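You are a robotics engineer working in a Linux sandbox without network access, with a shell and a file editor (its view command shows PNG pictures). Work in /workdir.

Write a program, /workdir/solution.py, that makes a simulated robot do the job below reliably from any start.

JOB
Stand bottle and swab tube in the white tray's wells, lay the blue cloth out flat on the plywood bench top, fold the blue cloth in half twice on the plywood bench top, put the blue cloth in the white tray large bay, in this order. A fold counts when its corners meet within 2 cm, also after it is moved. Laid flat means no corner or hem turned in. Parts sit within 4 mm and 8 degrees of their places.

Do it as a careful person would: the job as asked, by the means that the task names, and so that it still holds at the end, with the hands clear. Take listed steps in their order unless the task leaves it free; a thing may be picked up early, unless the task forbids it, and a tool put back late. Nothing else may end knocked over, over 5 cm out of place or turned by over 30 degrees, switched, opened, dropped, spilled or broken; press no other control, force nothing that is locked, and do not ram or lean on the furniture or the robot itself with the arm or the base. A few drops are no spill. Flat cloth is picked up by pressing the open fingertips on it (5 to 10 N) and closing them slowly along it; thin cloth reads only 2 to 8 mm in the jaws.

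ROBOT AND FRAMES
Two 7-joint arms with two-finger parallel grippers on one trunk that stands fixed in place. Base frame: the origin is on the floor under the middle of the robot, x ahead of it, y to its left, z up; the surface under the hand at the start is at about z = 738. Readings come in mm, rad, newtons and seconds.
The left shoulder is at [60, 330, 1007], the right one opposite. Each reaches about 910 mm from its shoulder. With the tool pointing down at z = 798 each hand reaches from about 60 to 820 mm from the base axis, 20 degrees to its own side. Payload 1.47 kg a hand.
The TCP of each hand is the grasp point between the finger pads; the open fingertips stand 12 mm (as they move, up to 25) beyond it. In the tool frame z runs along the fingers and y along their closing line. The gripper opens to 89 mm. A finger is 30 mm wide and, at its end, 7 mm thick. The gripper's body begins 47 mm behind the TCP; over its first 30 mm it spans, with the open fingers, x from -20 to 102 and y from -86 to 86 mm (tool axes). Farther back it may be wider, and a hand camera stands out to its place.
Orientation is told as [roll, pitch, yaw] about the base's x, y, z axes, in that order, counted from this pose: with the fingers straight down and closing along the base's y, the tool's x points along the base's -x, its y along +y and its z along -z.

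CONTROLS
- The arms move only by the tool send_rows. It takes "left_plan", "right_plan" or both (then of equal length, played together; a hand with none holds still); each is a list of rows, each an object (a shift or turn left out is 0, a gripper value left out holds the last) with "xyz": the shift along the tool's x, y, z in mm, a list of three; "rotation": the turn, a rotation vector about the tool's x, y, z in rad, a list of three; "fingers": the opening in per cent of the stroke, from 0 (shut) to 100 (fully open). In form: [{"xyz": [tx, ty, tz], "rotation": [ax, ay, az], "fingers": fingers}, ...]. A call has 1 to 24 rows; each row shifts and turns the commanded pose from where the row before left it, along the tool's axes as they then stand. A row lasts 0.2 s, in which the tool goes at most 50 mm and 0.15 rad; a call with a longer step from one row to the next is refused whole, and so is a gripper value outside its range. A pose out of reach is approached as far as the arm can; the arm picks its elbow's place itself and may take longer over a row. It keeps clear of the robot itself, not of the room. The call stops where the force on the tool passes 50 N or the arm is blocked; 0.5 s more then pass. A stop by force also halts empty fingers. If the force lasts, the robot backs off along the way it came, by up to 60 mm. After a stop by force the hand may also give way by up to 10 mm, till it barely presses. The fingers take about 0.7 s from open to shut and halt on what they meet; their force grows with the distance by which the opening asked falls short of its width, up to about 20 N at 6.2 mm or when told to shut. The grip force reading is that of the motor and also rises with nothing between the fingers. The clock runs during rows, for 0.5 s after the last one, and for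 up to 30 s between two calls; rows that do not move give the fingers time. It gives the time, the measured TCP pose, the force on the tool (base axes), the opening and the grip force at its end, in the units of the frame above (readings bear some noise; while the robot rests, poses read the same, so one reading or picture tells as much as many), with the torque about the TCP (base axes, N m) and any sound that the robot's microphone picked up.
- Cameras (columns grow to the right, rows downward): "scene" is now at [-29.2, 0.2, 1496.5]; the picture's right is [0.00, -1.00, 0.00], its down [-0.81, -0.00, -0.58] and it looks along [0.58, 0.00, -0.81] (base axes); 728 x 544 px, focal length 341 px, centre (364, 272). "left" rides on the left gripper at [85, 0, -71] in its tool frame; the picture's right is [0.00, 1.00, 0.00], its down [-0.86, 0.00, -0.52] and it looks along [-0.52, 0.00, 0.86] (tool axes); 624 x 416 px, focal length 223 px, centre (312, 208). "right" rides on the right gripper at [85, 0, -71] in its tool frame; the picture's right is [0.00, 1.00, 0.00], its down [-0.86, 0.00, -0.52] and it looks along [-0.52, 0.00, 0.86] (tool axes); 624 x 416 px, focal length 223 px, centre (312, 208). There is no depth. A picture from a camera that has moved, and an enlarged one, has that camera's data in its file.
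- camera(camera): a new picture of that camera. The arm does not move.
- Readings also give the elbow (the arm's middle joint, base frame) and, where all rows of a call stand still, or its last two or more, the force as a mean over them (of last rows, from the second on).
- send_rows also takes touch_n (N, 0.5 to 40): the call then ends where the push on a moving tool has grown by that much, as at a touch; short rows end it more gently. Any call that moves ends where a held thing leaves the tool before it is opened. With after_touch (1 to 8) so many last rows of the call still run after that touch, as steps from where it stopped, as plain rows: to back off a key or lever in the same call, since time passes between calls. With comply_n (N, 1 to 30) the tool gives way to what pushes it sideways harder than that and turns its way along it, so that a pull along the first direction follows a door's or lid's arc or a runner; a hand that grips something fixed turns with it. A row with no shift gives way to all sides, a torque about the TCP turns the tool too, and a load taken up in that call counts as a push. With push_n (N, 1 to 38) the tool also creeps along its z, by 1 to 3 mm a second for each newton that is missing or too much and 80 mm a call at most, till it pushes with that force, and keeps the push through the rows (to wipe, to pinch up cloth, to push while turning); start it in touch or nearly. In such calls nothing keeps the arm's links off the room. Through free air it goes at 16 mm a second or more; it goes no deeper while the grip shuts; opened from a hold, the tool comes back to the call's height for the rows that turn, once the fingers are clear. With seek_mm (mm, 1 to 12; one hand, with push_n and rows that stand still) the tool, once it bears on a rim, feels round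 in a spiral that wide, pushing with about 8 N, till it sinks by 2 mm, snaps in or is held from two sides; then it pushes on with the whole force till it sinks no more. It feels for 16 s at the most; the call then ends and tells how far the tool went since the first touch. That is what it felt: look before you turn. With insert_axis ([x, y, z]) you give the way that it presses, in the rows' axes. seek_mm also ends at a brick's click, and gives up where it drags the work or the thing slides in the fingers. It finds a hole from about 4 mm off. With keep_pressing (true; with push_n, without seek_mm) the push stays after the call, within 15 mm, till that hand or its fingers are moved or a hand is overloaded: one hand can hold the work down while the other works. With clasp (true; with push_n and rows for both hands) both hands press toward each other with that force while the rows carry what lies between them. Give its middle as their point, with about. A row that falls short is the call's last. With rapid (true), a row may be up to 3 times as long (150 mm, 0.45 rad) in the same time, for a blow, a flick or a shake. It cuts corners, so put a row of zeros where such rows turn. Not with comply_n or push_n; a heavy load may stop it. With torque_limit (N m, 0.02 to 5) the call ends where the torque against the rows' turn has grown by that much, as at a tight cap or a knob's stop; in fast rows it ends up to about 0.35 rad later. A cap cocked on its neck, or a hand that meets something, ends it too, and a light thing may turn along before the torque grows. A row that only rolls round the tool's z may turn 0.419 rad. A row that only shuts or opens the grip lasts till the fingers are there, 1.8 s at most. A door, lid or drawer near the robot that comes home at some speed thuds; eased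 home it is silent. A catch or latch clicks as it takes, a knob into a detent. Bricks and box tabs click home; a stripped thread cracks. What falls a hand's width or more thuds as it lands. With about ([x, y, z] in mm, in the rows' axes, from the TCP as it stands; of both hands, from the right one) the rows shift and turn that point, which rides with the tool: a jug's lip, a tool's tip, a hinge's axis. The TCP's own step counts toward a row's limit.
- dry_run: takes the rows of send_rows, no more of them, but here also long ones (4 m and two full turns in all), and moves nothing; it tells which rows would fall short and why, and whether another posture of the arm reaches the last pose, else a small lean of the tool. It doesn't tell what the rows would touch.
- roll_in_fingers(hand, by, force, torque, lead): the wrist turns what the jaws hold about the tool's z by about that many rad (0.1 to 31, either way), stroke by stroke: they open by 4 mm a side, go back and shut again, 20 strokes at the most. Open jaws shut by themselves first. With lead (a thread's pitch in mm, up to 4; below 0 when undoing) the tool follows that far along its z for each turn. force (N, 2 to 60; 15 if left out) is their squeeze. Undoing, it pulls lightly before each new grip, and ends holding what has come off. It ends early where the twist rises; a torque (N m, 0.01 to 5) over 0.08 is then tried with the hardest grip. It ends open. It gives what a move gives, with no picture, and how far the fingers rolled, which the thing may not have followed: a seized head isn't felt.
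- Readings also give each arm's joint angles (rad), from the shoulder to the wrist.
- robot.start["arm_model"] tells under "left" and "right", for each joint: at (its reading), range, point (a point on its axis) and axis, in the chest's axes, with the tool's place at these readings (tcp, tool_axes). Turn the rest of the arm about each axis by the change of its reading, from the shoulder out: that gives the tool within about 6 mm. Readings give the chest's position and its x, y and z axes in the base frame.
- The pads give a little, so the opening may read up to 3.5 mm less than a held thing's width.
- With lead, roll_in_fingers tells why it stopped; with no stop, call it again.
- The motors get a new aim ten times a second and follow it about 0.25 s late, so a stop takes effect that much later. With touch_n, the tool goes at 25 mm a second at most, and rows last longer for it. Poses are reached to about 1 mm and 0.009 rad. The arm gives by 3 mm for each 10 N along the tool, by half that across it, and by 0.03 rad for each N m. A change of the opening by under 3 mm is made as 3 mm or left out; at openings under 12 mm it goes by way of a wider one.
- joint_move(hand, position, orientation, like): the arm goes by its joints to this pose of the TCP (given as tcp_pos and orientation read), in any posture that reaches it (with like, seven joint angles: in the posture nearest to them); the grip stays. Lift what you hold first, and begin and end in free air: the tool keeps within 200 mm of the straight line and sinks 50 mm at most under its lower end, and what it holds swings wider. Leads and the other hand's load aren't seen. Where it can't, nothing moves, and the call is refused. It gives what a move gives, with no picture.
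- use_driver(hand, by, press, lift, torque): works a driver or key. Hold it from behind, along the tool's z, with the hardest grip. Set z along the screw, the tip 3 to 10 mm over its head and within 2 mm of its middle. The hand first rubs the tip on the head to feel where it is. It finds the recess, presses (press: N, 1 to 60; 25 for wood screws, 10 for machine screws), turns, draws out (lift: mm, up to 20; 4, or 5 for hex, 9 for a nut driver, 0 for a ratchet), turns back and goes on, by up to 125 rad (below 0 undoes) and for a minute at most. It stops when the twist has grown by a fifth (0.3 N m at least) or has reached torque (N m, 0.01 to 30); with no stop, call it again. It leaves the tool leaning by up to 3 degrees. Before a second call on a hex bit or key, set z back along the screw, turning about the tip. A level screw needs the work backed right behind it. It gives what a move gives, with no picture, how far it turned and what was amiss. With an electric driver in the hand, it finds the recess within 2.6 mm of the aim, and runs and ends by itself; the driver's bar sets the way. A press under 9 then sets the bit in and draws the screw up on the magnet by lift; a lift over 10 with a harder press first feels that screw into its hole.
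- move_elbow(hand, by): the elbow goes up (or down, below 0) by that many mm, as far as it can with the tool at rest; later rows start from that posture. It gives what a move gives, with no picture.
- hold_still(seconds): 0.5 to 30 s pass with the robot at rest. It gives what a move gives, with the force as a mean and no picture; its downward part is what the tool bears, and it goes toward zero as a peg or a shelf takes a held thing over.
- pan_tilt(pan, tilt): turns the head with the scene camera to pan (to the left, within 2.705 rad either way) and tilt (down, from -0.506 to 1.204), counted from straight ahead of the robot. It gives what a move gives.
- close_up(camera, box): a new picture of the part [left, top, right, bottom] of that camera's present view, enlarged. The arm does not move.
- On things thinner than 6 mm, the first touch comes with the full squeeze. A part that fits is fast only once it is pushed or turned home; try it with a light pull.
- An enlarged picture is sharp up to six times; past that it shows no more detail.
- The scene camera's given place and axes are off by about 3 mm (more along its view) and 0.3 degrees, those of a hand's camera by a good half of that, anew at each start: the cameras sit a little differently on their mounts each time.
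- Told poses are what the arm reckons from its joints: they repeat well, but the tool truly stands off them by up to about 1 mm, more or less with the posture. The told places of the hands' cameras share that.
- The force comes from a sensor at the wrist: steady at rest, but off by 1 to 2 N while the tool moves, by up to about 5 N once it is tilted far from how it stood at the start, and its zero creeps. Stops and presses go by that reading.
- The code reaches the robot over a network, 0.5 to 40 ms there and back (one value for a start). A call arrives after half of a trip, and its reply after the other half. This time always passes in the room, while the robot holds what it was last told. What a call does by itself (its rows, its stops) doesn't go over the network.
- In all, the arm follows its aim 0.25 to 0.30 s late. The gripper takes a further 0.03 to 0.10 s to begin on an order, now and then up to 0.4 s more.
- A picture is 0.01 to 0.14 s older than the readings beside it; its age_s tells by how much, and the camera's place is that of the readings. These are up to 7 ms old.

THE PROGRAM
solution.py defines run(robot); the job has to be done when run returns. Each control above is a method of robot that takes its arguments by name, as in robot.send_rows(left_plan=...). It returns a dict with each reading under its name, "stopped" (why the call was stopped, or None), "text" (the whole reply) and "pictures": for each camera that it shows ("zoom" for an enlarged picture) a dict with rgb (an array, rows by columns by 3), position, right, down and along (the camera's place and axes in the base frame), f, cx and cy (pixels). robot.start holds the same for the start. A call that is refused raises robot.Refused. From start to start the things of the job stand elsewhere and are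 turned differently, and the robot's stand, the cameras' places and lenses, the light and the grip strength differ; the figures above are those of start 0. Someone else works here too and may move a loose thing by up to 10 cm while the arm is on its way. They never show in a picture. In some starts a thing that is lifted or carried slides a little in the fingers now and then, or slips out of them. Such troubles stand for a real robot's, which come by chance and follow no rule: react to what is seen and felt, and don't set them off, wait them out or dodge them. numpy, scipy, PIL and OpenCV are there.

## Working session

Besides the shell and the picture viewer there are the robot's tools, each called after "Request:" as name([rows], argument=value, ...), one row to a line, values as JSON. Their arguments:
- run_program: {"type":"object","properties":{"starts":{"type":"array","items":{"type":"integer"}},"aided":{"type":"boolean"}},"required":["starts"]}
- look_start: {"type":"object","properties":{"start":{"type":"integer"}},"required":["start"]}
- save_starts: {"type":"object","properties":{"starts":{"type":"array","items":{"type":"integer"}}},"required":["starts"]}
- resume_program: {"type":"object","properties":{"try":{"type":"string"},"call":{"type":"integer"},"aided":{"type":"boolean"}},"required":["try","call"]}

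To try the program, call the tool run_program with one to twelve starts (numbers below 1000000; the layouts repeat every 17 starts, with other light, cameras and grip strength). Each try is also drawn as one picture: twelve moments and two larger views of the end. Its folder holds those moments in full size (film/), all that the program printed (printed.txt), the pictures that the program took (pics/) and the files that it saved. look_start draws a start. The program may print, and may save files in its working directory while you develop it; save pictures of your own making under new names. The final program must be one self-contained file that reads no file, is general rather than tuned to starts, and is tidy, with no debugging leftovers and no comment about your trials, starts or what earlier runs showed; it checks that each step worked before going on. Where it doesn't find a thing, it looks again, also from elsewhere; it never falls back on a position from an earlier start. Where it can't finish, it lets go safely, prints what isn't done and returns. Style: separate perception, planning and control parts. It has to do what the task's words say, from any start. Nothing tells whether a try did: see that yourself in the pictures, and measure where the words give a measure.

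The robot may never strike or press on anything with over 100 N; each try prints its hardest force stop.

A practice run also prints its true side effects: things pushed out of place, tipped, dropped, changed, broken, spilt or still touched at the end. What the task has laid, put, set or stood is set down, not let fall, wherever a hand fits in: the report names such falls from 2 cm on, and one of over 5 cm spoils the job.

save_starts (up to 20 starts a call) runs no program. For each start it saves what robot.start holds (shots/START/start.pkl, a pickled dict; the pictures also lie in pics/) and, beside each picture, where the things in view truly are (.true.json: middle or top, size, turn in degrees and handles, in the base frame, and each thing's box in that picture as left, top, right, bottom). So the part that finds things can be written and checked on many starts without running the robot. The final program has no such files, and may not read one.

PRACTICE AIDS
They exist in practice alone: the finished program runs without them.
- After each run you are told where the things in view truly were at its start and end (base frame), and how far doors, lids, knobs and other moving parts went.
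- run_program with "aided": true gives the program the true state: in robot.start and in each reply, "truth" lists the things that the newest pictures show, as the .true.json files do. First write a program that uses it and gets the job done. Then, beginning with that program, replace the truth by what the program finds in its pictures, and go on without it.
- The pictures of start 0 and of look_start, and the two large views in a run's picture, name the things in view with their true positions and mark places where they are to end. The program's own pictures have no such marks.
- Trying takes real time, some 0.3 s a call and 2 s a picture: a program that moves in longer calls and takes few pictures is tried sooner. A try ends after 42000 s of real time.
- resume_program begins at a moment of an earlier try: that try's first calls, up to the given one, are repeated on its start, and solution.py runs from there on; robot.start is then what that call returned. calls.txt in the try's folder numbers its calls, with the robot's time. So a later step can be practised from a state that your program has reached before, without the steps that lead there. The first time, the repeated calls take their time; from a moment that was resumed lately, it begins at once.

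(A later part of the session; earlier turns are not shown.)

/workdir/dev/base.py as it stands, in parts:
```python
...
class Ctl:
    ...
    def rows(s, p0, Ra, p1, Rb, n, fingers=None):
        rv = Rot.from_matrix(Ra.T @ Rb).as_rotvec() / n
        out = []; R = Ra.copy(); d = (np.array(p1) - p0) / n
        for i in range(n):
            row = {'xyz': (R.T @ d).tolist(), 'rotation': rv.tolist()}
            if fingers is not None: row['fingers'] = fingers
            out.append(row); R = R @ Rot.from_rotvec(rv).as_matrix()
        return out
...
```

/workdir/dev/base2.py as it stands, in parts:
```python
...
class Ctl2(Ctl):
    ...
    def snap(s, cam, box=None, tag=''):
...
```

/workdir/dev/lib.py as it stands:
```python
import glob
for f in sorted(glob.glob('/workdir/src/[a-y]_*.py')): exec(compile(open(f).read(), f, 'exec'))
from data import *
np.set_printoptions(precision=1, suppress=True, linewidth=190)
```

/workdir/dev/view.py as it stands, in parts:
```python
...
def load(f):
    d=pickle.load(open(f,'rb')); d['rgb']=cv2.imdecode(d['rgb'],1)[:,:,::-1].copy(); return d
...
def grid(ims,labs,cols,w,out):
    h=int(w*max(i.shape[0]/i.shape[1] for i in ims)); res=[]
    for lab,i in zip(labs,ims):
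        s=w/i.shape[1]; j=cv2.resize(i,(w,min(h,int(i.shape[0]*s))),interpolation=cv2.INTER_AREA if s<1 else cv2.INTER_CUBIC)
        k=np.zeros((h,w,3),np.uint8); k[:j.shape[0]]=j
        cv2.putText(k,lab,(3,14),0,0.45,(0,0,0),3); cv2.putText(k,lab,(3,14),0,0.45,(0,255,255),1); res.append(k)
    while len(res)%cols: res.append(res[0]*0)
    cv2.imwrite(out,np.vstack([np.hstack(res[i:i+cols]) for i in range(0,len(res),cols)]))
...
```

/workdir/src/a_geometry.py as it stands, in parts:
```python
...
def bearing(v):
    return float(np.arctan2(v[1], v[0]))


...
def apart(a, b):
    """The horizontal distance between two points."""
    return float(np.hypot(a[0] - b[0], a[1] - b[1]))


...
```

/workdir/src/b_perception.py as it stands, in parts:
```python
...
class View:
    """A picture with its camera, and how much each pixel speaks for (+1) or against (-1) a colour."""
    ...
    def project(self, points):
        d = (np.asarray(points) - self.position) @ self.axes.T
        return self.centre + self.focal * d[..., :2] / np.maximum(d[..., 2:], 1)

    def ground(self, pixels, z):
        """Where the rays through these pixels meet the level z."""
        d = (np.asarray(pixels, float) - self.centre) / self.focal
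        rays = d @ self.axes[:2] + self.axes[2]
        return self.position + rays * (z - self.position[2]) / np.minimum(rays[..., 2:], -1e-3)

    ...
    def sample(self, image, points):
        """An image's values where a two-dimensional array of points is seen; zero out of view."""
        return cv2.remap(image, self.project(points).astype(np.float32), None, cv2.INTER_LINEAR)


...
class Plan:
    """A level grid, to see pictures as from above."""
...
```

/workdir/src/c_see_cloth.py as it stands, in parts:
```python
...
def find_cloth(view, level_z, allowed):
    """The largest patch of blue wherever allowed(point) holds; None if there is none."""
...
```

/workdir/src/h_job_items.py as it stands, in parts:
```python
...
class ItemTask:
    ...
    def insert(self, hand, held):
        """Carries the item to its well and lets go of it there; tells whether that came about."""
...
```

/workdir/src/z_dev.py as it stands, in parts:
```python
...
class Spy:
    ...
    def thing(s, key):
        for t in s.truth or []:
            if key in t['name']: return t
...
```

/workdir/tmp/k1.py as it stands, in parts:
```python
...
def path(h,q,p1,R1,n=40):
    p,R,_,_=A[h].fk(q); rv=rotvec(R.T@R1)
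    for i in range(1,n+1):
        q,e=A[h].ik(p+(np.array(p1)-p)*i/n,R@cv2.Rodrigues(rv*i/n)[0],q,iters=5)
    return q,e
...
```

Request:
run_program(starts=[0,1,2,3,4,6,7,10,11,12,13,15], aided=true)

```text
start 0: the program ran to its end; ended at 430 s after 219 calls; force stops 0; side effects: none; picture: runs/018_start0/film.png
truly, at the start (base frame, mm): orange cleaner bottle middle [381.0, -198.0, 757.0], turned -98.0 degrees; green swab tube middle [392.0, -288.0, 751.0], turned -100.0 degrees; blue cloth middle [565.0, -233.0, 760.0], its own corners [[686.0, -295.0, 739.0], [641.0, -213.0, 739.0], [492.0, -171.0, 742.0], [517.0, -290.0, 759.0]], 27% lying open; plywood bench top top [669.0, 214.0, 738.0], turned -89.0 degrees; white tray large bay top [434.0, 308.0, 742.0], turned -89.0 degrees; white cleaning tray middle [471.0, 309.0, 753.0], turned -89.0 degrees
truly, at the end (base frame, mm): orange cleaner bottle middle [583.0, 364.0, 803.0], turned -72.0 degrees; green swab tube middle [586.0, 257.0, 783.0], turned -19.0 degrees; blue cloth middle [468.0, -49.0, 740.0], its own corners [[337.0, -180.0, 741.0], [606.0, -202.0, 750.0], [628.0, 115.0, 739.0], [318.0, 80.0, 739.0]], 89% lying open; plywood bench top top [669.0, 214.0, 738.0], turned -89.0 degrees; white tray large bay top [435.0, 308.0, 742.0], turned -89.0 degrees; white cleaning tray middle [472.0, 309.0, 753.0], turned -89.0 degrees
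[ 136.2  108] items [True, True]
[ 136.2  110] #24 A 0.26 0.27 single 0.10 r 3:19 dir -89
[ 173.9  202] #28 A 0.41 0.39 pair 0.59 rl 3:24 1:47 dir -29
[ 210.0  312] #33 A 0.52 0.5 pair 0.95 lr 2:35 3:31 dir 91
[ 253.8  406] #38 A 0.91 0.91 pair 0.94 lr 3:26 0:31 dir -179
[ 297.1  512] #43 A 0.98 0.96 pair 0.85 lr 3:23 0:26 dir -179
[ 331.5  607] #48 A 0.89 0.91 edge 0.60 lr 2:31 1:19 dir 1
[ 366.3  708] #53 A 0.93 0.94 pair 0.90 lr 0:21 1:14 dir -89
[ 409.1  822] #58 A 0.92 0.92 edge 0.60 lr 2:33 1:9 dir 1
[ 424.2  861] missed [2.6, 0.0]
[ 430.1  870] end 0.8944892402733423 0.89

start 1: the program ran to its end; ended at 435 s after 220 calls; force stops 0; side effects: none; picture: runs/018_start1/film.png
truly, at the start (base frame, mm): orange cleaner bottle middle [436.0, -287.0, 761.0], turned -100.0 degrees; green swab tube middle [441.0, -367.0, 756.0], turned -106.0 degrees; blue cloth middle [597.0, -334.0, 764.0], its own corners [[709.0, -410.0, 744.0], [674.0, -322.0, 744.0], [532.0, -265.0, 745.0], [542.0, -390.0, 755.0]], 26% lying open; plywood bench top top [752.0, 98.0, 743.0], turned -96.0 degrees; white tray large bay top [532.0, 220.0, 747.0], turned -96.0 degrees; white cleaning tray middle [568.0, 216.0, 757.0], turned -96.0 degrees
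truly, at the end (base frame, mm): orange cleaner bottle middle [681.0, 256.0, 805.0], turned -60.0 degrees; green swab tube middle [671.0, 152.0, 786.0], turned -86.0 degrees; blue cloth middle [589.0, -127.0, 746.0], its own corners [[608.0, -357.0, 744.0], [779.0, -86.0, 744.0], [555.0, 97.0, 744.0], [374.0, -138.0, 744.0]], 88% lying open; plywood bench top top [752.0, 98.0, 743.0], turned -96.0 degrees; white tray large bay top [532.0, 219.0, 747.0], turned -96.0 degrees; white cleaning tray middle [568.0, 216.0, 757.0], turned -96.0 degrees
[ 134.4  111] items [True, True]
[ 134.4  113] #24 A 0.25 0.26 single 0.10 r 3:26 dir -96
[ 166.8  202] #28 A 0.29 0.31 pair 0.24 rl 2:35 1:36 dir -6
[ 189.2  261] missed [0.0, 2.9]
[ 196.8  275] #32 A 0.28 0.3 single 0.12 r 2:36 dir -36
[ 231.2  360] #36 A 0.29 0.29 edge 0.23 lr 0:57 3:25 dir -96
[ 274.2  504] #41 A 0.43 0.4 pair 0.24 rl 0:62 2:86 dir -6
[ 320.2  624] #46 A 0.56 0.54 pair 0.38 lr 2:52 3:36 dir 84
[ 361.4  737] #51 A 0.81 0.77 pair 0.85 rl 0:26 1:18 dir -36
[ 404.0  844] #56 A 0.96 0.94 pair 0.90 rl 1:31 2:37 dir 54
[ 435.0  910] end 0.869224686157819 0.88

start 2: the program ran to its end; ended at 341 s after 184 calls; force stops 0; side effects: none; picture: runs/018_start2/film.png
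truly, at the start (base frame, mm): orange cleaner bottle middle [427.0, -161.0, 760.0], turned -85.0 degrees; green swab tube middle [424.0, -218.0, 754.0], turned -91.0 degrees; blue cloth middle [579.0, -156.0, 762.0], its own corners [[704.0, -212.0, 742.0], [654.0, -131.0, 742.0], [504.0, -99.0, 742.0], [529.0, -219.0, 753.0]], 28% lying open; plywood bench top top [659.0, 296.0, 742.0], turned -86.0 degrees; white tray large bay top [421.0, 378.0, 745.0], turned -86.0 degrees; white cleaning tray middle [457.0, 381.0, 756.0], turned -86.0 degrees
truly, at the end (base frame, mm): orange cleaner bottle middle [560.0, 439.0, 804.0], turned -56.0 degrees; green swab tube middle [569.0, 335.0, 785.0], turned -64.0 degrees; blue cloth middle [577.0, 21.0, 754.0], its own corners [[674.0, -54.0, 742.0], [594.0, 214.0, 742.0], [526.0, 25.0, 742.0], [602.0, -146.0, 744.0]], 39% lying open; plywood bench top top [659.0, 296.0, 742.0], turned -86.0 degrees; white tray large bay top [421.0, 377.0, 745.0], turned -86.0 degrees; white cleaning tray middle [457.0, 380.0, 756.0], turned -86.0 degrees
[  28.0   21] uncover
[ 150.3  138] items [True, True]
[ 150.3  139] #26 A 0.32 0.3 single 0.10 l 3:24 dir -86
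[ 187.4  245] #30 A 0.34 0.38 single 0.13 l 1:26 dir 64
[ 222.7  331] #34 A 0.41 0.41 edge 0.42 rl 2:30 1:42 dir 94
[ 268.9  458] #39 A 0.38 0.39 edge 0.21 rl 0:39 2:95 dir 4
[ 284.4  470] #43 A 0.38 0.39 edge 0.21 rl 0:39 2:95 dir 4
[ 297.6  480] #47 A 0.38 0.39 edge 0.21 rl 0:39 2:95 dir 4
[ 311.8  491] #51 A 0.38 0.39 edge 0.22 rl 0:39 2:95 dir 4
[ 325.9  502] #55 A 0.38 0.39 edge 0.21 rl 0:39 2:95 dir 4
[ 340.7  513] end 0.3771947013028839 0.39

start 3: the program ran to its end; ended at 269 s after 157 calls; force stops 0; side effects: none; picture: runs/018_start3/film.png
truly, at the start (base frame, mm): orange cleaner bottle middle [358.0, -181.0, 756.0], turned -83.0 degrees; green swab tube middle [299.0, -245.0, 751.0], turned -83.0 degrees; blue cloth middle [484.0, -222.0, 760.0], its own corners [[600.0, -291.0, 738.0], [561.0, -205.0, 738.0], [417.0, -152.0, 738.0], [430.0, -278.0, 743.0]], 26% lying open; plywood bench top top [625.0, 218.0, 738.0], turned -93.0 degrees; white tray large bay top [399.0, 332.0, 742.0], turned -93.0 degrees; white cleaning tray middle [436.0, 329.0, 752.0], turned -93.0 degrees
truly, at the end (base frame, mm): orange cleaner bottle middle [550.0, 375.0, 802.0], turned -105.0 degrees; green swab tube middle [543.0, 268.0, 782.0], turned -70.0 degrees; blue cloth middle [548.0, -207.0, 754.0], its own corners [[608.0, -320.0, 738.0], [615.0, -239.0, 738.0], [508.0, -145.0, 745.0], [469.0, -221.0, 751.0]], 25% lying open; plywood bench top top [625.0, 218.0, 738.0], turned -93.0 degrees; white tray large bay top [399.0, 332.0, 742.0], turned -93.0 degrees; white cleaning tray middle [436.0, 329.0, 752.0], turned -93.0 degrees; test monitor middle [596.0, -682.0, 834.0], turned -93.0 degrees
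[  29.6   23] uncover
[ 154.8  164] items [True, True]
[ 154.8  166] #26 A 0.25 0.25 single 0.08 r 0:38 dir -64
[ 162.2  174] #29 A 0.25 0.25 pair 0.20 lr 3:15 0:35 dir -94
[ 177.5  186] #33 A 0.25 0.25 pair 0.22 lr 3:14 0:35 dir -94
[ 193.3  198] #37 A 0.25 0.25 pair 0.24 lr 3:15 0:35 dir -94
[ 209.8  212] #41 A 0.25 0.25 pair 0.22 lr 3:15 0:35 dir -94
[ 224.9  224] #45 A 0.25 0.25 pair 0.24 lr 3:14 0:35 dir -94
[ 239.3  236] #49 A 0.25 0.25 pair 0.22 lr 3:15 0:35 dir -94
[ 253.8  248] #53 A 0.25 0.25 pair 0.25 lr 3:15 0:35 dir -94
[ 269.0  260] end 0.24619296724280232 0.25

start 4: the program ran to its end; ended at 536 s after 268 calls; force stops 0; side effects: none; picture: runs/018_start4/film.png
truly, at the start (base frame, mm): orange cleaner bottle middle [358.0, -93.0, 751.0], turned -111.0 degrees; green swab tube middle [397.0, -184.0, 745.0], turned -67.0 degrees; blue cloth middle [552.0, -158.0, 754.0], its own corners [[660.0, -241.0, 733.0], [630.0, -152.0, 733.0], [492.0, -84.0, 736.0], [496.0, -205.0, 754.0]], 27% lying open; plywood bench top top [735.0, 262.0, 733.0], turned -99.0 degrees; white tray large bay top [522.0, 398.0, 736.0], turned -99.0 degrees
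truly, at the end (base frame, mm): orange cleaner bottle middle [676.0, 426.0, 796.0], turned -71.0 degrees; green swab tube middle [659.0, 322.0, 777.0], turned -21.0 degrees; blue cloth middle [419.0, -18.0, 736.0], its own corners [[309.0, 139.0, 713.0], [570.0, 94.0, 733.0], [546.0, -152.0, 733.0], [273.0, -71.0, 726.0]], 76% lying open; plywood bench top top [735.0, 262.0, 733.0], turned -99.0 degrees; white tray large bay top [522.0, 398.0, 736.0], turned -99.0 degrees; white cleaning tray middle [558.0, 392.0, 747.0], turned -99.0 degrees; test monitor middle [617.0, -630.0, 829.0], turned -99.0 degrees
[ 125.0  101] The swab tube slipped.
[ 208.4  165] items [True, True]
[ 208.4  167] #31 A 0.26 0.27 single 0.10 l 3:15 dir -69
[ 243.3  252] #35 A 0.35 0.36 edge 0.25 lr 2:32 1:36 dir 81
[ 285.1  353] #40 A 0.47 0.5 pair 0.85 rl 3:35 2:31 dir -9
[ 323.1  448] #45 A 0.85 0.85 pair 0.76 lr 1:29 0:30 dir 81
[ 367.2  564] #50 A 0.89 0.89 edge 0.41 lr 3:19 2:25 dir -99
[ 410.8  676] #55 A 0.84 0.83 pair 0.49 lr 0:22 3:24 dir 171
[ 458.4  787] #60 A 0.74 0.73 edge 0.60 rl 2:13 3:14 dir -99
[ 498.1  941] #65 A 0.75 0.75 pair 0.65 lr 0:26 3:11 dir 171
[ 535.9 1019] end 0.7671088770058707 0.76

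start 6: the program ran to its end; ended at 469 s after 237 calls; force stops 0; side effects: none; picture: runs/018_start6/film.png
truly, at the start (base frame, mm): orange cleaner bottle middle [508.0, -157.0, 752.0], turned -86.0 degrees; green swab tube middle [486.0, -221.0, 746.0], turned -71.0 degrees; blue cloth middle [656.0, -151.0, 754.0], its own corners [[784.0, -202.0, 734.0], [731.0, -123.0, 734.0], [580.0, -96.0, 734.0], [609.0, -219.0, 737.0]], 28% lying open; plywood bench top top [723.0, 304.0, 734.0], turned -84.0 degrees; white tray large bay top [482.0, 379.0, 737.0], turned -84.0 degrees; white cleaning tray middle [519.0, 383.0, 748.0], turned -84.0 degrees
truly, at the end (base frame, mm): orange cleaner bottle middle [626.0, 449.0, 798.0], turned -56.0 degrees; green swab tube middle [637.0, 340.0, 778.0], turned -96.0 degrees; blue cloth middle [503.0, 4.0, 737.0], its own corners [[360.0, -161.0, 732.0], [683.0, -144.0, 739.0], [645.0, 185.0, 734.0], [339.0, 142.0, 734.0]], 89% lying open; plywood bench top top [723.0, 304.0, 734.0], turned -84.0 degrees; white tray large bay top [482.0, 379.0, 737.0], turned -84.0 degrees; white cleaning tray middle [519.0, 383.0, 748.0], turned -84.0 degrees
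[  31.0   24] uncover
[ 149.3  150] The swab tube slipped.
[ 178.8  178] items [True, True]
[ 178.8  180] #28 A 0.28 0.28 single 0.12 r 3:15 dir -84
[ 212.3  281] #32 A 0.43 0.42 single 0.11 l 2:35 dir 66
[ 250.0  358] #36 A 0.39 0.42 single 0.14 l 2:9 dir 66
[ 286.6  452] #40 A 0.43 0.46 edge 0.18 lr 0:43 3:104 dir -84
[ 325.9  576] #45 A 0.48 0.47 pair 0.40 lr 2:28 0:49 dir -174
[ 364.5  691] #50 A 0.85 0.89 pair 0.64 rl 0:35 1:30 dir -84
[ 385.6  727] missed [2.0, 0.0]
[ 392.6  739] #54 A 0.87 0.88 edge 0.67 rl 1:30 0:34 dir -84
[ 430.9  847] #59 A 0.98 0.99 pair 0.97 lr 3:33 0:40 dir -174
[ 468.5  935] end 0.8775994349126818 0.89

start 7: the program ran to its end; ended at 409 s after 216 calls; force stops 0; side effects: none; picture: runs/018_start7/film.png
truly, at the start (base frame, mm): orange cleaner bottle middle [447.0, -130.0, 765.0], turned -78.0 degrees; green swab tube middle [469.0, -234.0, 759.0], turned -100.0 degrees; blue cloth middle [622.0, -159.0, 768.0], its own corners [[745.0, -218.0, 747.0], [698.0, -137.0, 747.0], [548.0, -99.0, 749.0], [576.0, -217.0, 767.0]], 27% lying open; plywood bench top top [716.0, 290.0, 746.0], turned -87.0 degrees; white tray large bay top [479.0, 379.0, 750.0], turned -87.0 degrees; white cleaning tray middle [517.0, 381.0, 761.0], turned -87.0 degrees
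truly, at the end (base frame, mm): orange cleaner bottle middle [629.0, 441.0, 812.0], turned -76.0 degrees; green swab tube middle [634.0, 331.0, 792.0], turned -82.0 degrees; blue cloth middle [614.0, -31.0, 749.0], its own corners [[496.0, -206.0, 747.0], [477.0, 122.0, 747.0], [716.0, 140.0, 747.0], [754.0, -148.0, 751.0]], 82% lying open; plywood bench top top [716.0, 290.0, 746.0], turned -87.0 degrees; white tray large bay top [479.0, 379.0, 750.0], turned -87.0 degrees; white cleaning tray middle [517.0, 381.0, 761.0], turned -87.0 degrees
[ 133.5  106] items [True, True]
[ 133.5  107] #24 A 0.25 0.27 single 0.10 r 3:15 dir -88
[ 167.6  208] #28 A 0.33 0.33 single 0.12 l 1:58 dir 62
[ 206.2  311] #32 A 0.46 0.5 pair 0.71 rl 3:36 2:34 dir -58
[ 246.3  433] #37 A 0.94 0.94 pair 0.94 lr 1:26 0:30 dir -178
[ 282.3  534] #42 A 0.97 0.96 pair 0.92 lr 1:20 0:28 dir -178
[ 293.1  552] missed [2.0, 0.0]
[ 299.9  565] #46 A 0.92 0.89 edge 0.63 lr 2:31 3:22 dir 2
[ 338.1  668] #51 A 0.92 0.92 pair 0.99 lr 1:16 0:24 dir -178
[ 371.4  759] #56 A 0.81 0.83 edge 0.62 lr 2:19 3:38 dir 2
[ 408.5  868] end 0.8523984091540981 0.82

start 10: the program ran to its end; ended at 305 s after 175 calls; force stops 0; side effects: none; picture: runs/018_start10/film.png
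truly, at the start (base frame, mm): orange cleaner bottle middle [450.0, -218.0, 759.0], turned -93.0 degrees; green swab tube middle [457.0, -297.0, 753.0], turned -68.0 degrees; blue cloth middle [591.0, -226.0, 763.0], its own corners [[718.0, -275.0, 742.0], [664.0, -198.0, 742.0], [514.0, -174.0, 742.0], [546.0, -292.0, 750.0]], 27% lying open; plywood bench top top [648.0, 229.0, 741.0], turned -83.0 degrees; white tray large bay top [406.0, 299.0, 745.0], turned -83.0 degrees; white cleaning tray middle [442.0, 304.0, 755.0], turned -83.0 degrees; test monitor middle [787.0, -660.0, 838.0], turned -83.0 degrees
truly, at the end (base frame, mm): orange cleaner bottle middle [543.0, 369.0, 804.0], turned -147.0 degrees; green swab tube middle [557.0, 265.0, 785.0], turned -86.0 degrees; blue cloth middle [579.0, 6.0, 750.0], its own corners [[547.0, -18.0, 742.0], [705.0, 106.0, 742.0], [473.0, 114.0, 742.0], [395.0, -102.0, 742.0]], 56% lying open; plywood bench top top [648.0, 229.0, 741.0], turned -83.0 degrees; white tray large bay top [406.0, 299.0, 745.0], turned -83.0 degrees; white cleaning tray middle [442.0, 304.0, 755.0], turned -83.0 degrees
[  28.5   22] uncover
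[ 149.3  150] items [True, True]
[ 149.3  152] #26 A 0.25 0.26 single 0.12 r 3:22 dir -83
[ 185.4  263] #30 A 0.33 0.33 single 0.08 l 1:32 dir 37
[ 221.4  349] #34 A 0.58 0.56 edge 0.37 lr 3:29 0:110 dir -83
[ 234.4  359] #38 A 0.58 0.56 edge 0.37 lr 3:29 0:111 dir -83
[ 249.0  370] #42 A 0.58 0.56 edge 0.37 lr 3:29 0:110 dir -83
[ 262.3  380] #46 A 0.58 0.56 edge 0.36 lr 3:29 0:110 dir -83
[ 277.1  393] #50 A 0.58 0.56 edge 0.37 lr 3:29 0:110 dir -83
[ 291.7  405] #54 A 0.58 0.56 edge 0.37 lr 3:29 0:110 dir -83
[ 305.3  416] end 0.5790664414583081 0.56

start 11: the program ran to its end; ended at 463 s after 233 calls; force stops 0; side effects: none; picture: runs/018_start11/film.png
truly, at the start (base frame, mm): orange cleaner bottle middle [392.0, -150.0, 760.0], turned -71.0 degrees; green swab tube middle [392.0, -240.0, 755.0], turned -106.0 degrees; blue cloth middle [588.0, -188.0, 763.0], its own corners [[706.0, -255.0, 743.0], [664.0, -170.0, 743.0], [518.0, -122.0, 745.0], [538.0, -242.0, 763.0]], 27% lying open; plywood bench top top [711.0, 254.0, 742.0], turned -91.0 degrees; white tray large bay top [482.0, 359.0, 746.0], turned -91.0 degrees; white cleaning tray middle [519.0, 359.0, 756.0], turned -91.0 degrees
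truly, at the end (base frame, mm): orange cleaner bottle middle [629.0, 407.0, 805.0], turned -78.0 degrees; green swab tube middle [627.0, 303.0, 786.0], turned 32.0 degrees; blue cloth middle [593.0, 10.0, 745.0], its own corners [[439.0, 176.0, 743.0], [728.0, 140.0, 743.0], [685.0, -153.0, 743.0], [442.0, -154.0, 743.0]], 85% lying open; plywood bench top top [711.0, 254.0, 742.0], turned -91.0 degrees; white tray large bay top [482.0, 359.0, 746.0], turned -91.0 degrees; white cleaning tray middle [519.0, 358.0, 756.0], turned -91.0 degrees
[  97.2   73] The swab tube slipped.
[ 156.1  120] items [True, True]
[ 156.1  122] #26 A 0.26 0.27 single 0.10 r 3:16 dir -91
[ 189.3  210] #30 A 0.29 0.32 single 0.06 l 1:36 dir 59
[ 225.3  318] #34 A 0.38 0.41 edge 0.27 lr 3:36 0:73 dir -91
[ 269.5  430] #39 A 0.72 0.71 pair 0.71 lr 0:32 3:33 dir 179
[ 310.7  542] #44 A 0.91 0.86 pair 0.75 rl 2:21 1:33 dir -1
[ 346.4  633] #49 A 0.93 0.9 pair 0.81 lr 0:28 3:32 dir 179
[ 383.2  737] #54 A 0.93 0.91 pair 0.82 rl 2:21 1:33 dir -1
[ 421.9  836] #59 A 0.94 0.91 edge 0.66 rl 2:15 1:24 dir -1
[ 462.6  941] end 0.8833689077670169 0.85

start 12: the program ran to its end; ended at 452 s after 219 calls; force stops 0; side effects: none; picture: runs/018_start12/film.png
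truly, at the start (base frame, mm): orange cleaner bottle middle [410.0, -111.0, 759.0], turned -80.0 degrees; green swab tube middle [390.0, -213.0, 753.0], turned -63.0 degrees; blue cloth middle [579.0, -142.0, 762.0], its own corners [[699.0, -206.0, 741.0], [656.0, -123.0, 741.0], [508.0, -79.0, 744.0], [531.0, -198.0, 762.0]], 27% lying open; plywood bench top top [690.0, 303.0, 741.0], turned -90.0 degrees; white tray large bay top [458.0, 402.0, 744.0], turned -90.0 degrees; white cleaning tray middle [495.0, 402.0, 755.0], turned -90.0 degrees
truly, at the end (base frame, mm): orange cleaner bottle middle [599.0, 452.0, 803.0], turned -72.0 degrees; green swab tube middle [595.0, 348.0, 784.0], turned -71.0 degrees; blue cloth middle [570.0, -35.0, 743.0], its own corners [[720.0, 137.0, 741.0], [404.0, 101.0, 760.0], [419.0, -195.0, 741.0], [748.0, -177.0, 741.0]], 94% lying open; plywood bench top top [690.0, 303.0, 741.0], turned -90.0 degrees; white tray large bay top [453.0, 404.0, 744.0], turned -92.0 degrees; white cleaning tray middle [489.0, 403.0, 755.0], turned -92.0 degrees; test monitor middle [722.0, -597.0, 837.0], turned -90.0 degrees
[ 150.4  126] items [True, True]
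[ 150.4  127] #24 A 0.26 0.27 single 0.10 l 3:21 dir -90
[ 188.1  229] #28 A 0.34 0.34 edge 0.54 lr 1:31 3:84 dir 0
[ 224.8  353] #33 A 0.46 0.42 pair 0.71 lr 1:14 2:27 dir -180
[ 271.5  477] #38 A 0.73 0.73 edge 0.62 rl 3:37 2:33 dir -90
[ 286.0  494] missed [0.0, 0.0]
[ 293.9  503] #42 A 0.77 0.76 pair 0.95 lr 2:26 3:36 dir -90
[ 331.4  592] #47 A 0.97 0.97 edge 0.66 lr 2:30 3:38 dir -90
[ 369.9  691] #52 A 0.92 0.92 edge 0.66 lr 2:26 3:29 dir -90
[ 410.3  791] #57 A 0.86 0.86 edge 0.56 lr 0:33 3:37 dir 0
[ 452.0  912] end 0.9363521300237009 0.94

start 13: the program ran to its end; ended at 1072 s after 557 calls; force stops 2, the hardest at 58 N; side effects: none; picture: runs/018_start13/film.png
truly, at the start (base frame, mm): orange cleaner bottle middle [476.0, -141.0, 756.0], turned -92.0 degrees; green swab tube middle [454.0, -210.0, 750.0], turned -75.0 degrees; blue cloth middle [639.0, -135.0, 757.0], its own corners [[770.0, -172.0, 738.0], [710.0, -98.0, 738.0], [558.0, -88.0, 738.0], [600.0, -204.0, 744.0]], 28% lying open; plywood bench top top [658.0, 326.0, 737.0], turned -78.0 degrees; white tray large bay top [410.0, 375.0, 741.0], turned -78.0 degrees; white cleaning tray middle [447.0, 383.0, 752.0], turned -78.0 degrees
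truly, at the end (base frame, mm): orange cleaner bottle middle [593.0, 231.0, 756.0], turned -78.0 degrees; green swab tube middle [523.0, 418.0, 783.0], turned -62.0 degrees; blue cloth middle [522.0, 104.0, 752.0], its own corners [[624.0, 266.0, 745.0], [511.0, 53.0, 743.0], [380.0, -63.0, 738.0], [616.0, 18.0, 738.0]], 43% lying open; plywood bench top top [658.0, 326.0, 737.0], turned -78.0 degrees; white tray large bay top [361.0, 418.0, 741.0], turned -70.0 degrees; white cleaning tray middle [397.0, 431.0, 752.0], turned -70.0 degrees
[ 898.1  930] items [False, True]
[ 898.1  932] #119 A 0.27 0.28 single 0.12 r 3:12 dir -78
[ 932.2 1029] #123 A 0.34 0.35 pair 0.36 rl 3:18 0:26 dir 12
[ 968.6 1124] #130 A 0.43 0.4 single 0.12 l 0:33 dir -78
[1003.9 1195] #136 A 0.38 0.4 single 0.11 l 0:25 dir 72
[1037.8 1284] #140 A 0.42 0.43 single 0.10 l 0:26 dir 72
[1046.1 1292] #145 A 0.42 0.43 single 0.10 l 0:25 dir 72
[1054.3 1300] #150 A 0.41 0.43 single 0.10 l 0:24 dir 72
[1062.5 1308] #155 A 0.42 0.43 single 0.10 l 0:25 dir 72
[1071.5 1317] end 0.4151311936313922 0.43

start 15: the program ran to its end; ended at 435 s after 230 calls; force stops 0; side effects: none; picture: runs/018_start15/film.png
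truly, at the start (base frame, mm): orange cleaner bottle middle [358.0, -112.0, 751.0], turned -103.0 degrees; green swab tube middle [355.0, -205.0, 745.0], turned -83.0 degrees; blue cloth middle [518.0, -154.0, 753.0], its own corners [[633.0, -227.0, 733.0], [596.0, -140.0, 733.0], [452.0, -79.0, 737.0], [460.0, -209.0, 740.0]], 28% lying open; plywood bench top top [666.0, 281.0, 732.0], turned -94.0 degrees; white tray large bay top [442.0, 399.0, 736.0], turned -94.0 degrees; white cleaning tray middle [480.0, 396.0, 747.0], turned -94.0 degrees
truly, at the end (base frame, mm): orange cleaner bottle middle [597.0, 440.0, 797.0], turned -69.0 degrees; green swab tube middle [588.0, 332.0, 778.0], turned -69.0 degrees; blue cloth middle [446.0, -65.0, 735.0], its own corners [[283.0, 63.0, 733.0], [284.0, -154.0, 733.0], [611.0, -168.0, 733.0], [615.0, 55.0, 733.0]], 78% lying open; plywood bench top top [666.0, 281.0, 732.0], turned -94.0 degrees; white tray large bay top [442.0, 399.0, 736.0], turned -94.0 degrees; white cleaning tray middle [480.0, 396.0, 747.0], turned -94.0 degrees; test monitor middle [623.0, -618.0, 829.0], turned -94.0 degrees
[ 131.6  104] items [True, True]
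[ 131.6  105] #24 A 0.26 0.28 single 0.12 l 3:18 dir -65
[ 163.8  170] #28 A 0.34 0.33 pair 0.33 lr 1:25 2:35 dir 175
[ 203.1  295] #33 A 0.78 0.78 pair 0.66 lr 2:33 3:35 dir -95
[ 240.7  373] #38 A 0.97 0.97 pair 0.44 lr 1:26 2:33 dir 175
[ 282.5  477] #43 A 0.88 0.89 edge 0.66 lr 0:31 3:37 dir -5
[ 317.1  565] #48 A 0.98 1.0 pair 0.88 lr 1:29 2:32 dir -95
[ 358.6  660] #53 A 0.82 0.84 pair 0.97 lr 3:19 0:20 dir 85
[ 395.6  743] #58 A 0.78 0.78 pair 1.00 lr 1:18 2:20 dir -95
[ 435.1  837] end 0.7797302321434594 0.78
```

```bash
cd /workdir && cat > dev/seq.py <<'E'
"""seq.py run starts... : plan views at each action"""
import sys,os; sys.path.insert(0,'dev')
from lib import *
def planview(f,half=260,cell=None,px=230,centre=None,marks=True):
    d=snap(f); v=View(d); z=d['table']+2; t=thing(d,'cloth')
    if centre is None:
        cl=find_cloth(v,z,lambda p:True); centre=cl.middle if cl else np.array([500,0,z])
    cell=2*half/px; pl=Plan(centre-half,centre+half,z,cell)
    src=cv2.GaussianBlur(d['rgb'],(0,0),max(0.3,cell*0.35))
    im=np.ascontiguousarray(v.sample(src,pl.points).transpose(1,0,2)[::-1,::-1]); n=im.shape[0]-1
    def P(p): c=(np.array(p)[:2]-pl.low)/cell; return int(round(n-c[1])),int(round(n-c[0]))
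    if t and marks:
        for i,c in enumerate(t['own_corners']):
            q=P(v.ground(v.project(np.array(c)),z)); cv2.circle(im,q,2,(255,0,0),-1)
    return im,P
if __name__=='__main__':
    run=sys.argv[1]; px=int(sys.argv[2]); rows=[]
    for s in sys.argv[3:]:
        s,_,rng=s.partition(':')
        D=f'runs/{run}_start{s}'; row=[]; last=None
        for a in sorted(glob.glob(D+'/act*.pkl')):
            k=int(a[-7:-4]); act=pickle.load(open(a,'rb'))
            if last is not None and len(last)==len(act['pinches']) and apart(last[0][0],act['pinches'][0][0])<4: continue
            last=act['pinches']
            while not os.path.exists(D+'/snap%03d_scene.pkl'%k): k-=1
            im,P=planview(D+'/snap%03d_scene.pkl'%k,px=px)
            for p,n in act['pinches']: cv2.arrowedLine(im,P(p-n*23),P(p+n*23),(255,255,0),1,tipLength=0.2)
            row.append((im,f"{s}#{k} {act['name']} {np.degrees(bearing(act['lay'][1])):.0f}"))
        row.append((planview(sorted(glob.glob(D+'/snap*_scene.pkl'))[-1],px=px)[0],'end'))
        if rng: a,b=rng.split('-'); row=row[int(a):int(b)]
        rows.append(row)
    n=min(max(map(len,rows)),1900//px); ims=[];labs=[]
    for r in rows:
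        while len(r)%n: r.append((r[0][0]*0,''))
        ims+=[i for i,l in r]; labs+=[l for i,l in r]
    grid(ims,n,px,labs=labs)
E
python dev/seq.py 018 230 0:1-9 1:1-9 4:1-9 6:1-9 7:1-9 11:1-9 12:1-9 15:1-9
```

```text
(no output)
```

View /workdir/tmp/a.png

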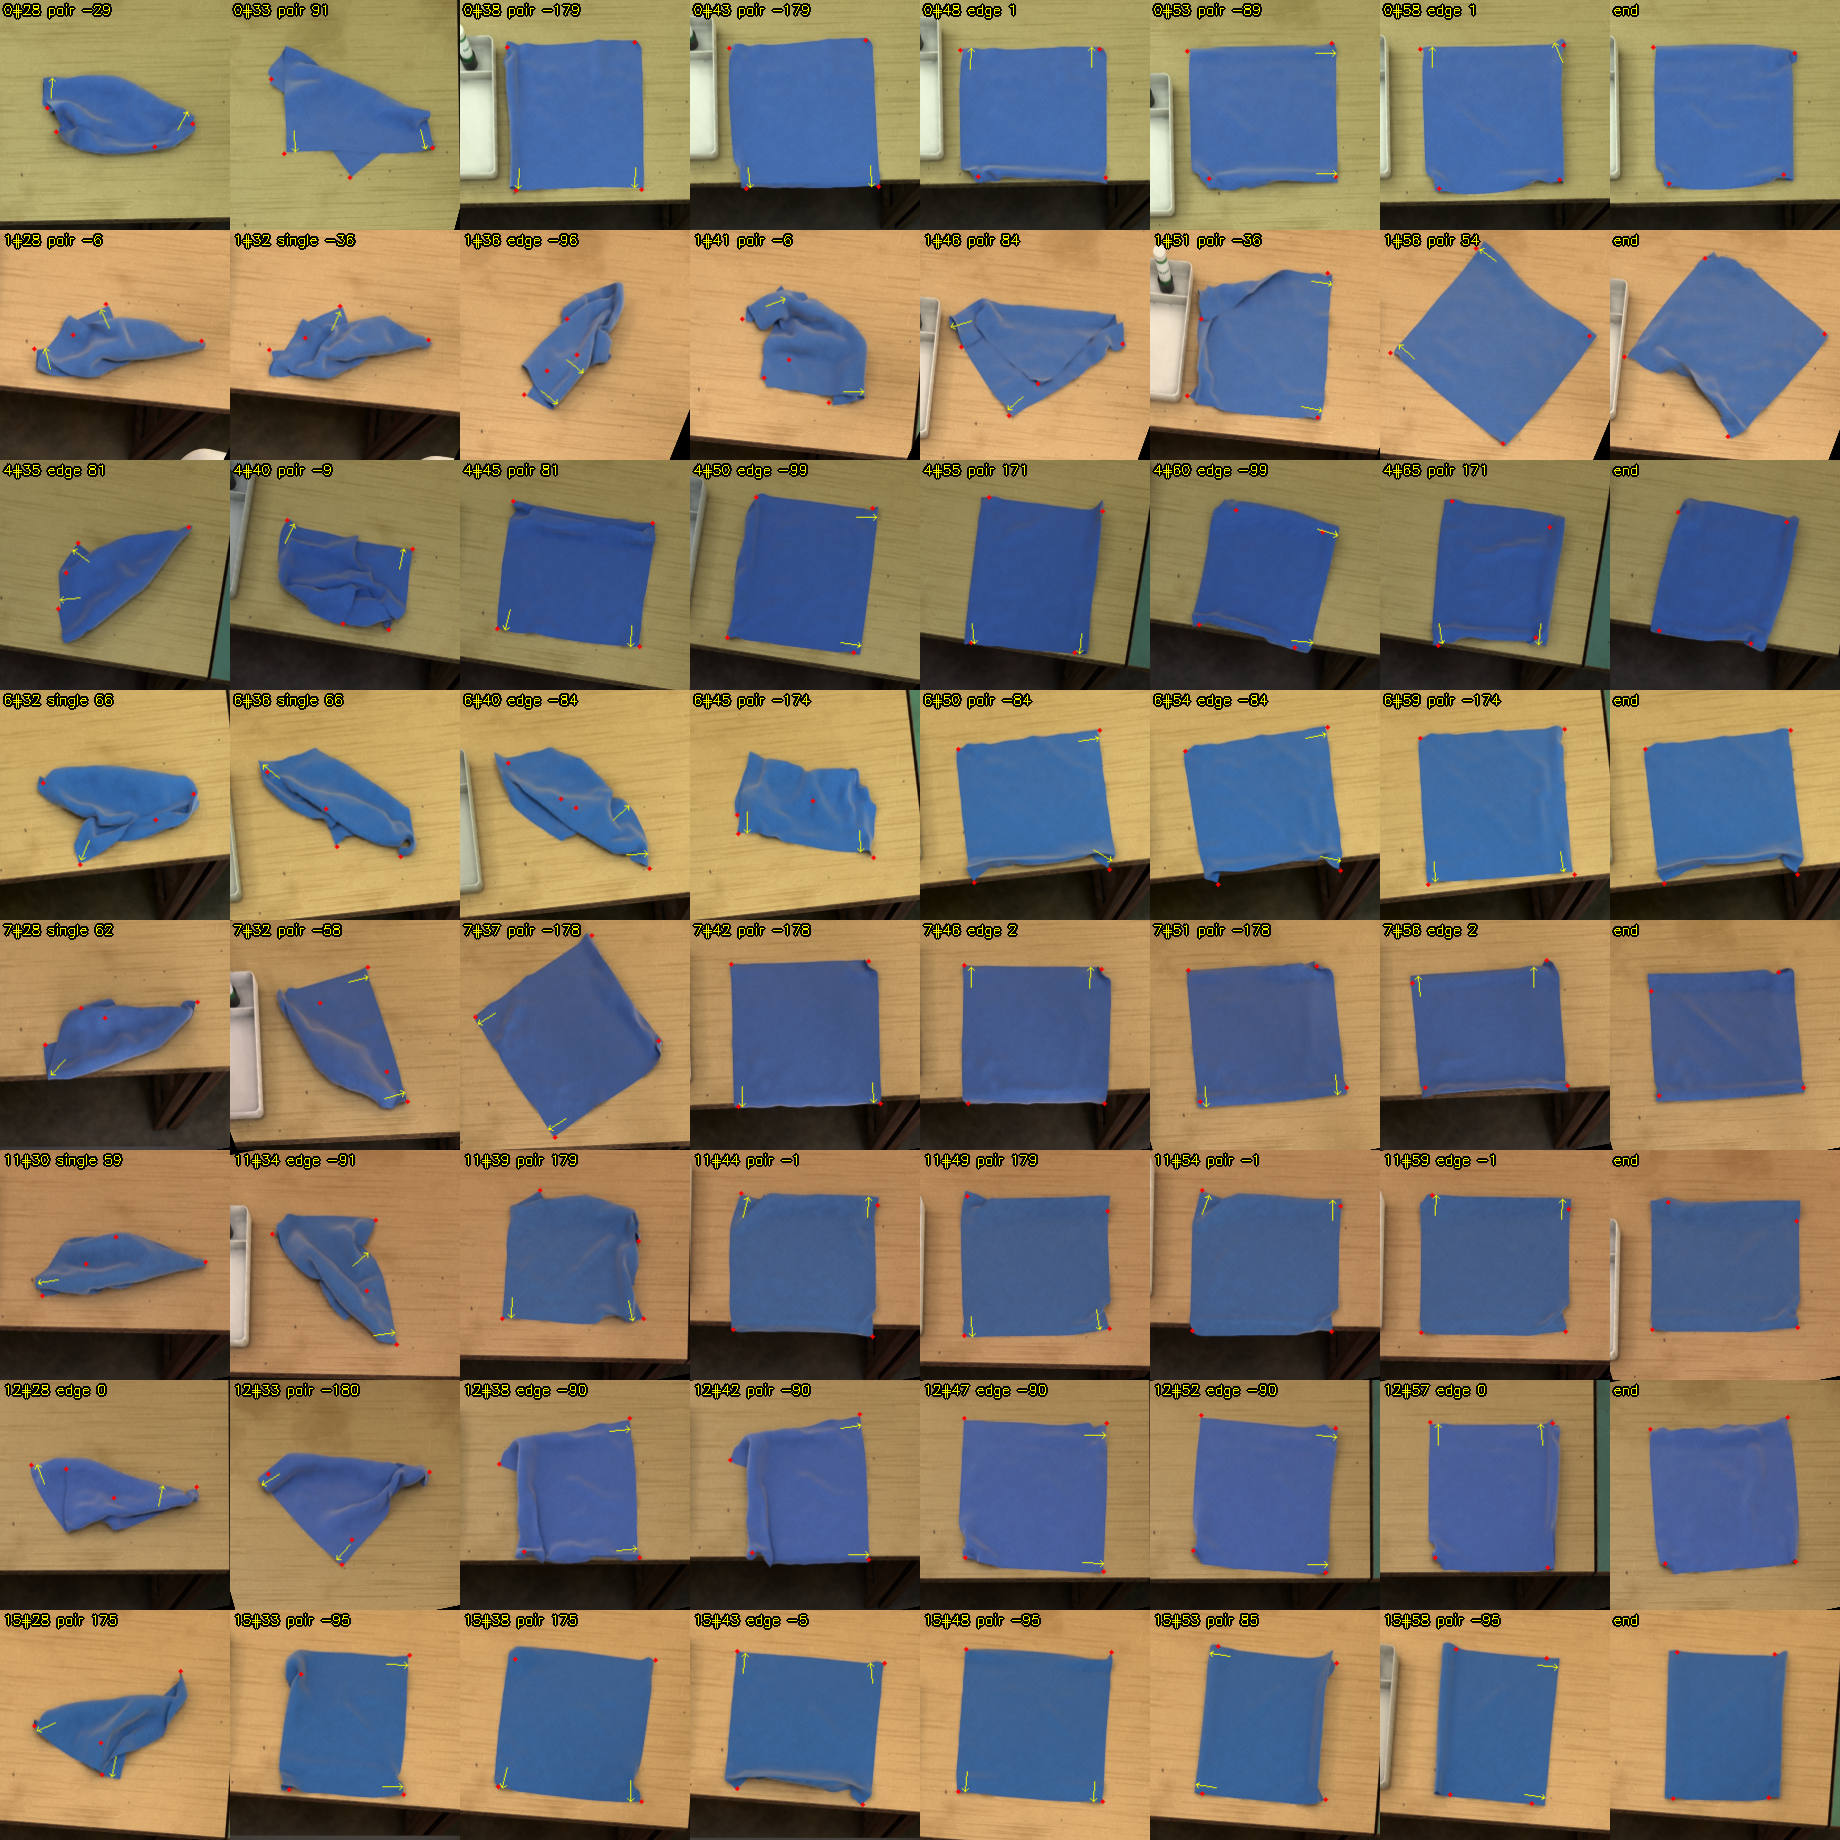

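```bash
cd /workdir && R=runs/018_start; python dev/view.py 4 470 ${R}15/snap057* ${R}15/snap059* ${R}15/snap060* ${R}15/snap061* ${R}11/snap045* ${R}11/snap046* ${R}11/snap050* ${R}11/snap051* ${R}15/snap056* ${R}15/snap051* ${R}11/snap047* ${R}11/snap052*; grep -h -E "release|#|hung" ${R}15/log.txt | cut -c6-70 | paste - - - | cut -c1-150;  grep -h -E "release|#|hung" ${R}11/log.txt | cut -c6-70 | paste - - - | cut -c1-150
```

```text
 release 36.0	 #24 A 0.26 0.28 single 0.12 l 3:18 dir -65	 hung span 0.0 [1.6]
 release 36.0	 #28 A 0.34 0.33 pair 0.33 lr 1:25 2:35 dir 175	 hung span 204.97213835986608 [2.1, 2.9]
 release 18.0	 #33 A 0.78 0.78 pair 0.66 lr 2:33 3:35 dir -95	 hung span 286.8562404679331 [2.1, 2.3]
 release 36.0	 #38 A 0.97 0.97 pair 0.44 lr 1:26 2:33 dir 175	 hung span 288.71330227778753 [2.1, 2.3]
 release 36.0	 #43 A 0.88 0.89 edge 0.66 lr 0:31 3:37 dir -5	 hung span 290.79387793552826 [2.3, 2.1]
 release 36.0	 #48 A 0.98 1.0 pair 0.88 lr 1:29 2:32 dir -95	 hung span 302.5058523321627 [1.6, 2.3]
 release 36.0	 #53 A 0.82 0.84 pair 0.97 lr 3:19 0:20 dir 85	 hung span 304.66800856958105 [14.0, 2.1]
 release 36.0	 #58 A 0.78 0.78 pair 1.00 lr 1:18 2:20 dir -95	 hung span 301.5554676689562 [3.9, 3.9]
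 release 18.0	 #26 A 0.26 0.27 single 0.10 r 3:16 dir -91	 hung span 0.0 [1.9]
 release 18.0	 #30 A 0.29 0.32 single 0.06 l 1:36 dir 59	 hung span 0.0 [2.9]
 release 18.0	 #34 A 0.38 0.41 edge 0.27 lr 3:36 0:73 dir -91	 hung span 187.02508087080045 [8.9, 2.4]
 release 36.0	 #39 A 0.72 0.71 pair 0.71 lr 0:32 3:33 dir 179	 hung span 280.90879811229956 [1.9, 2.4]
 release 36.0	 #44 A 0.91 0.86 pair 0.75 rl 2:21 1:33 dir -1	 hung span 294.0727964034149 [12.7, 1.9]
 release 18.0	 #49 A 0.93 0.9 pair 0.81 lr 0:28 3:32 dir 179	 hung span 288.33578279005457 [2.4, 2.9]
 release 18.0	 #54 A 0.93 0.91 pair 0.82 rl 2:21 1:33 dir -1	 hung span 302.62318893690536 [1.9, 2.4]
 release 18.0	 #59 A 0.94 0.91 edge 0.66 rl 2:15 1:24 dir -1	 hung span 297.73684579027105 [2.4, 11.3]
```

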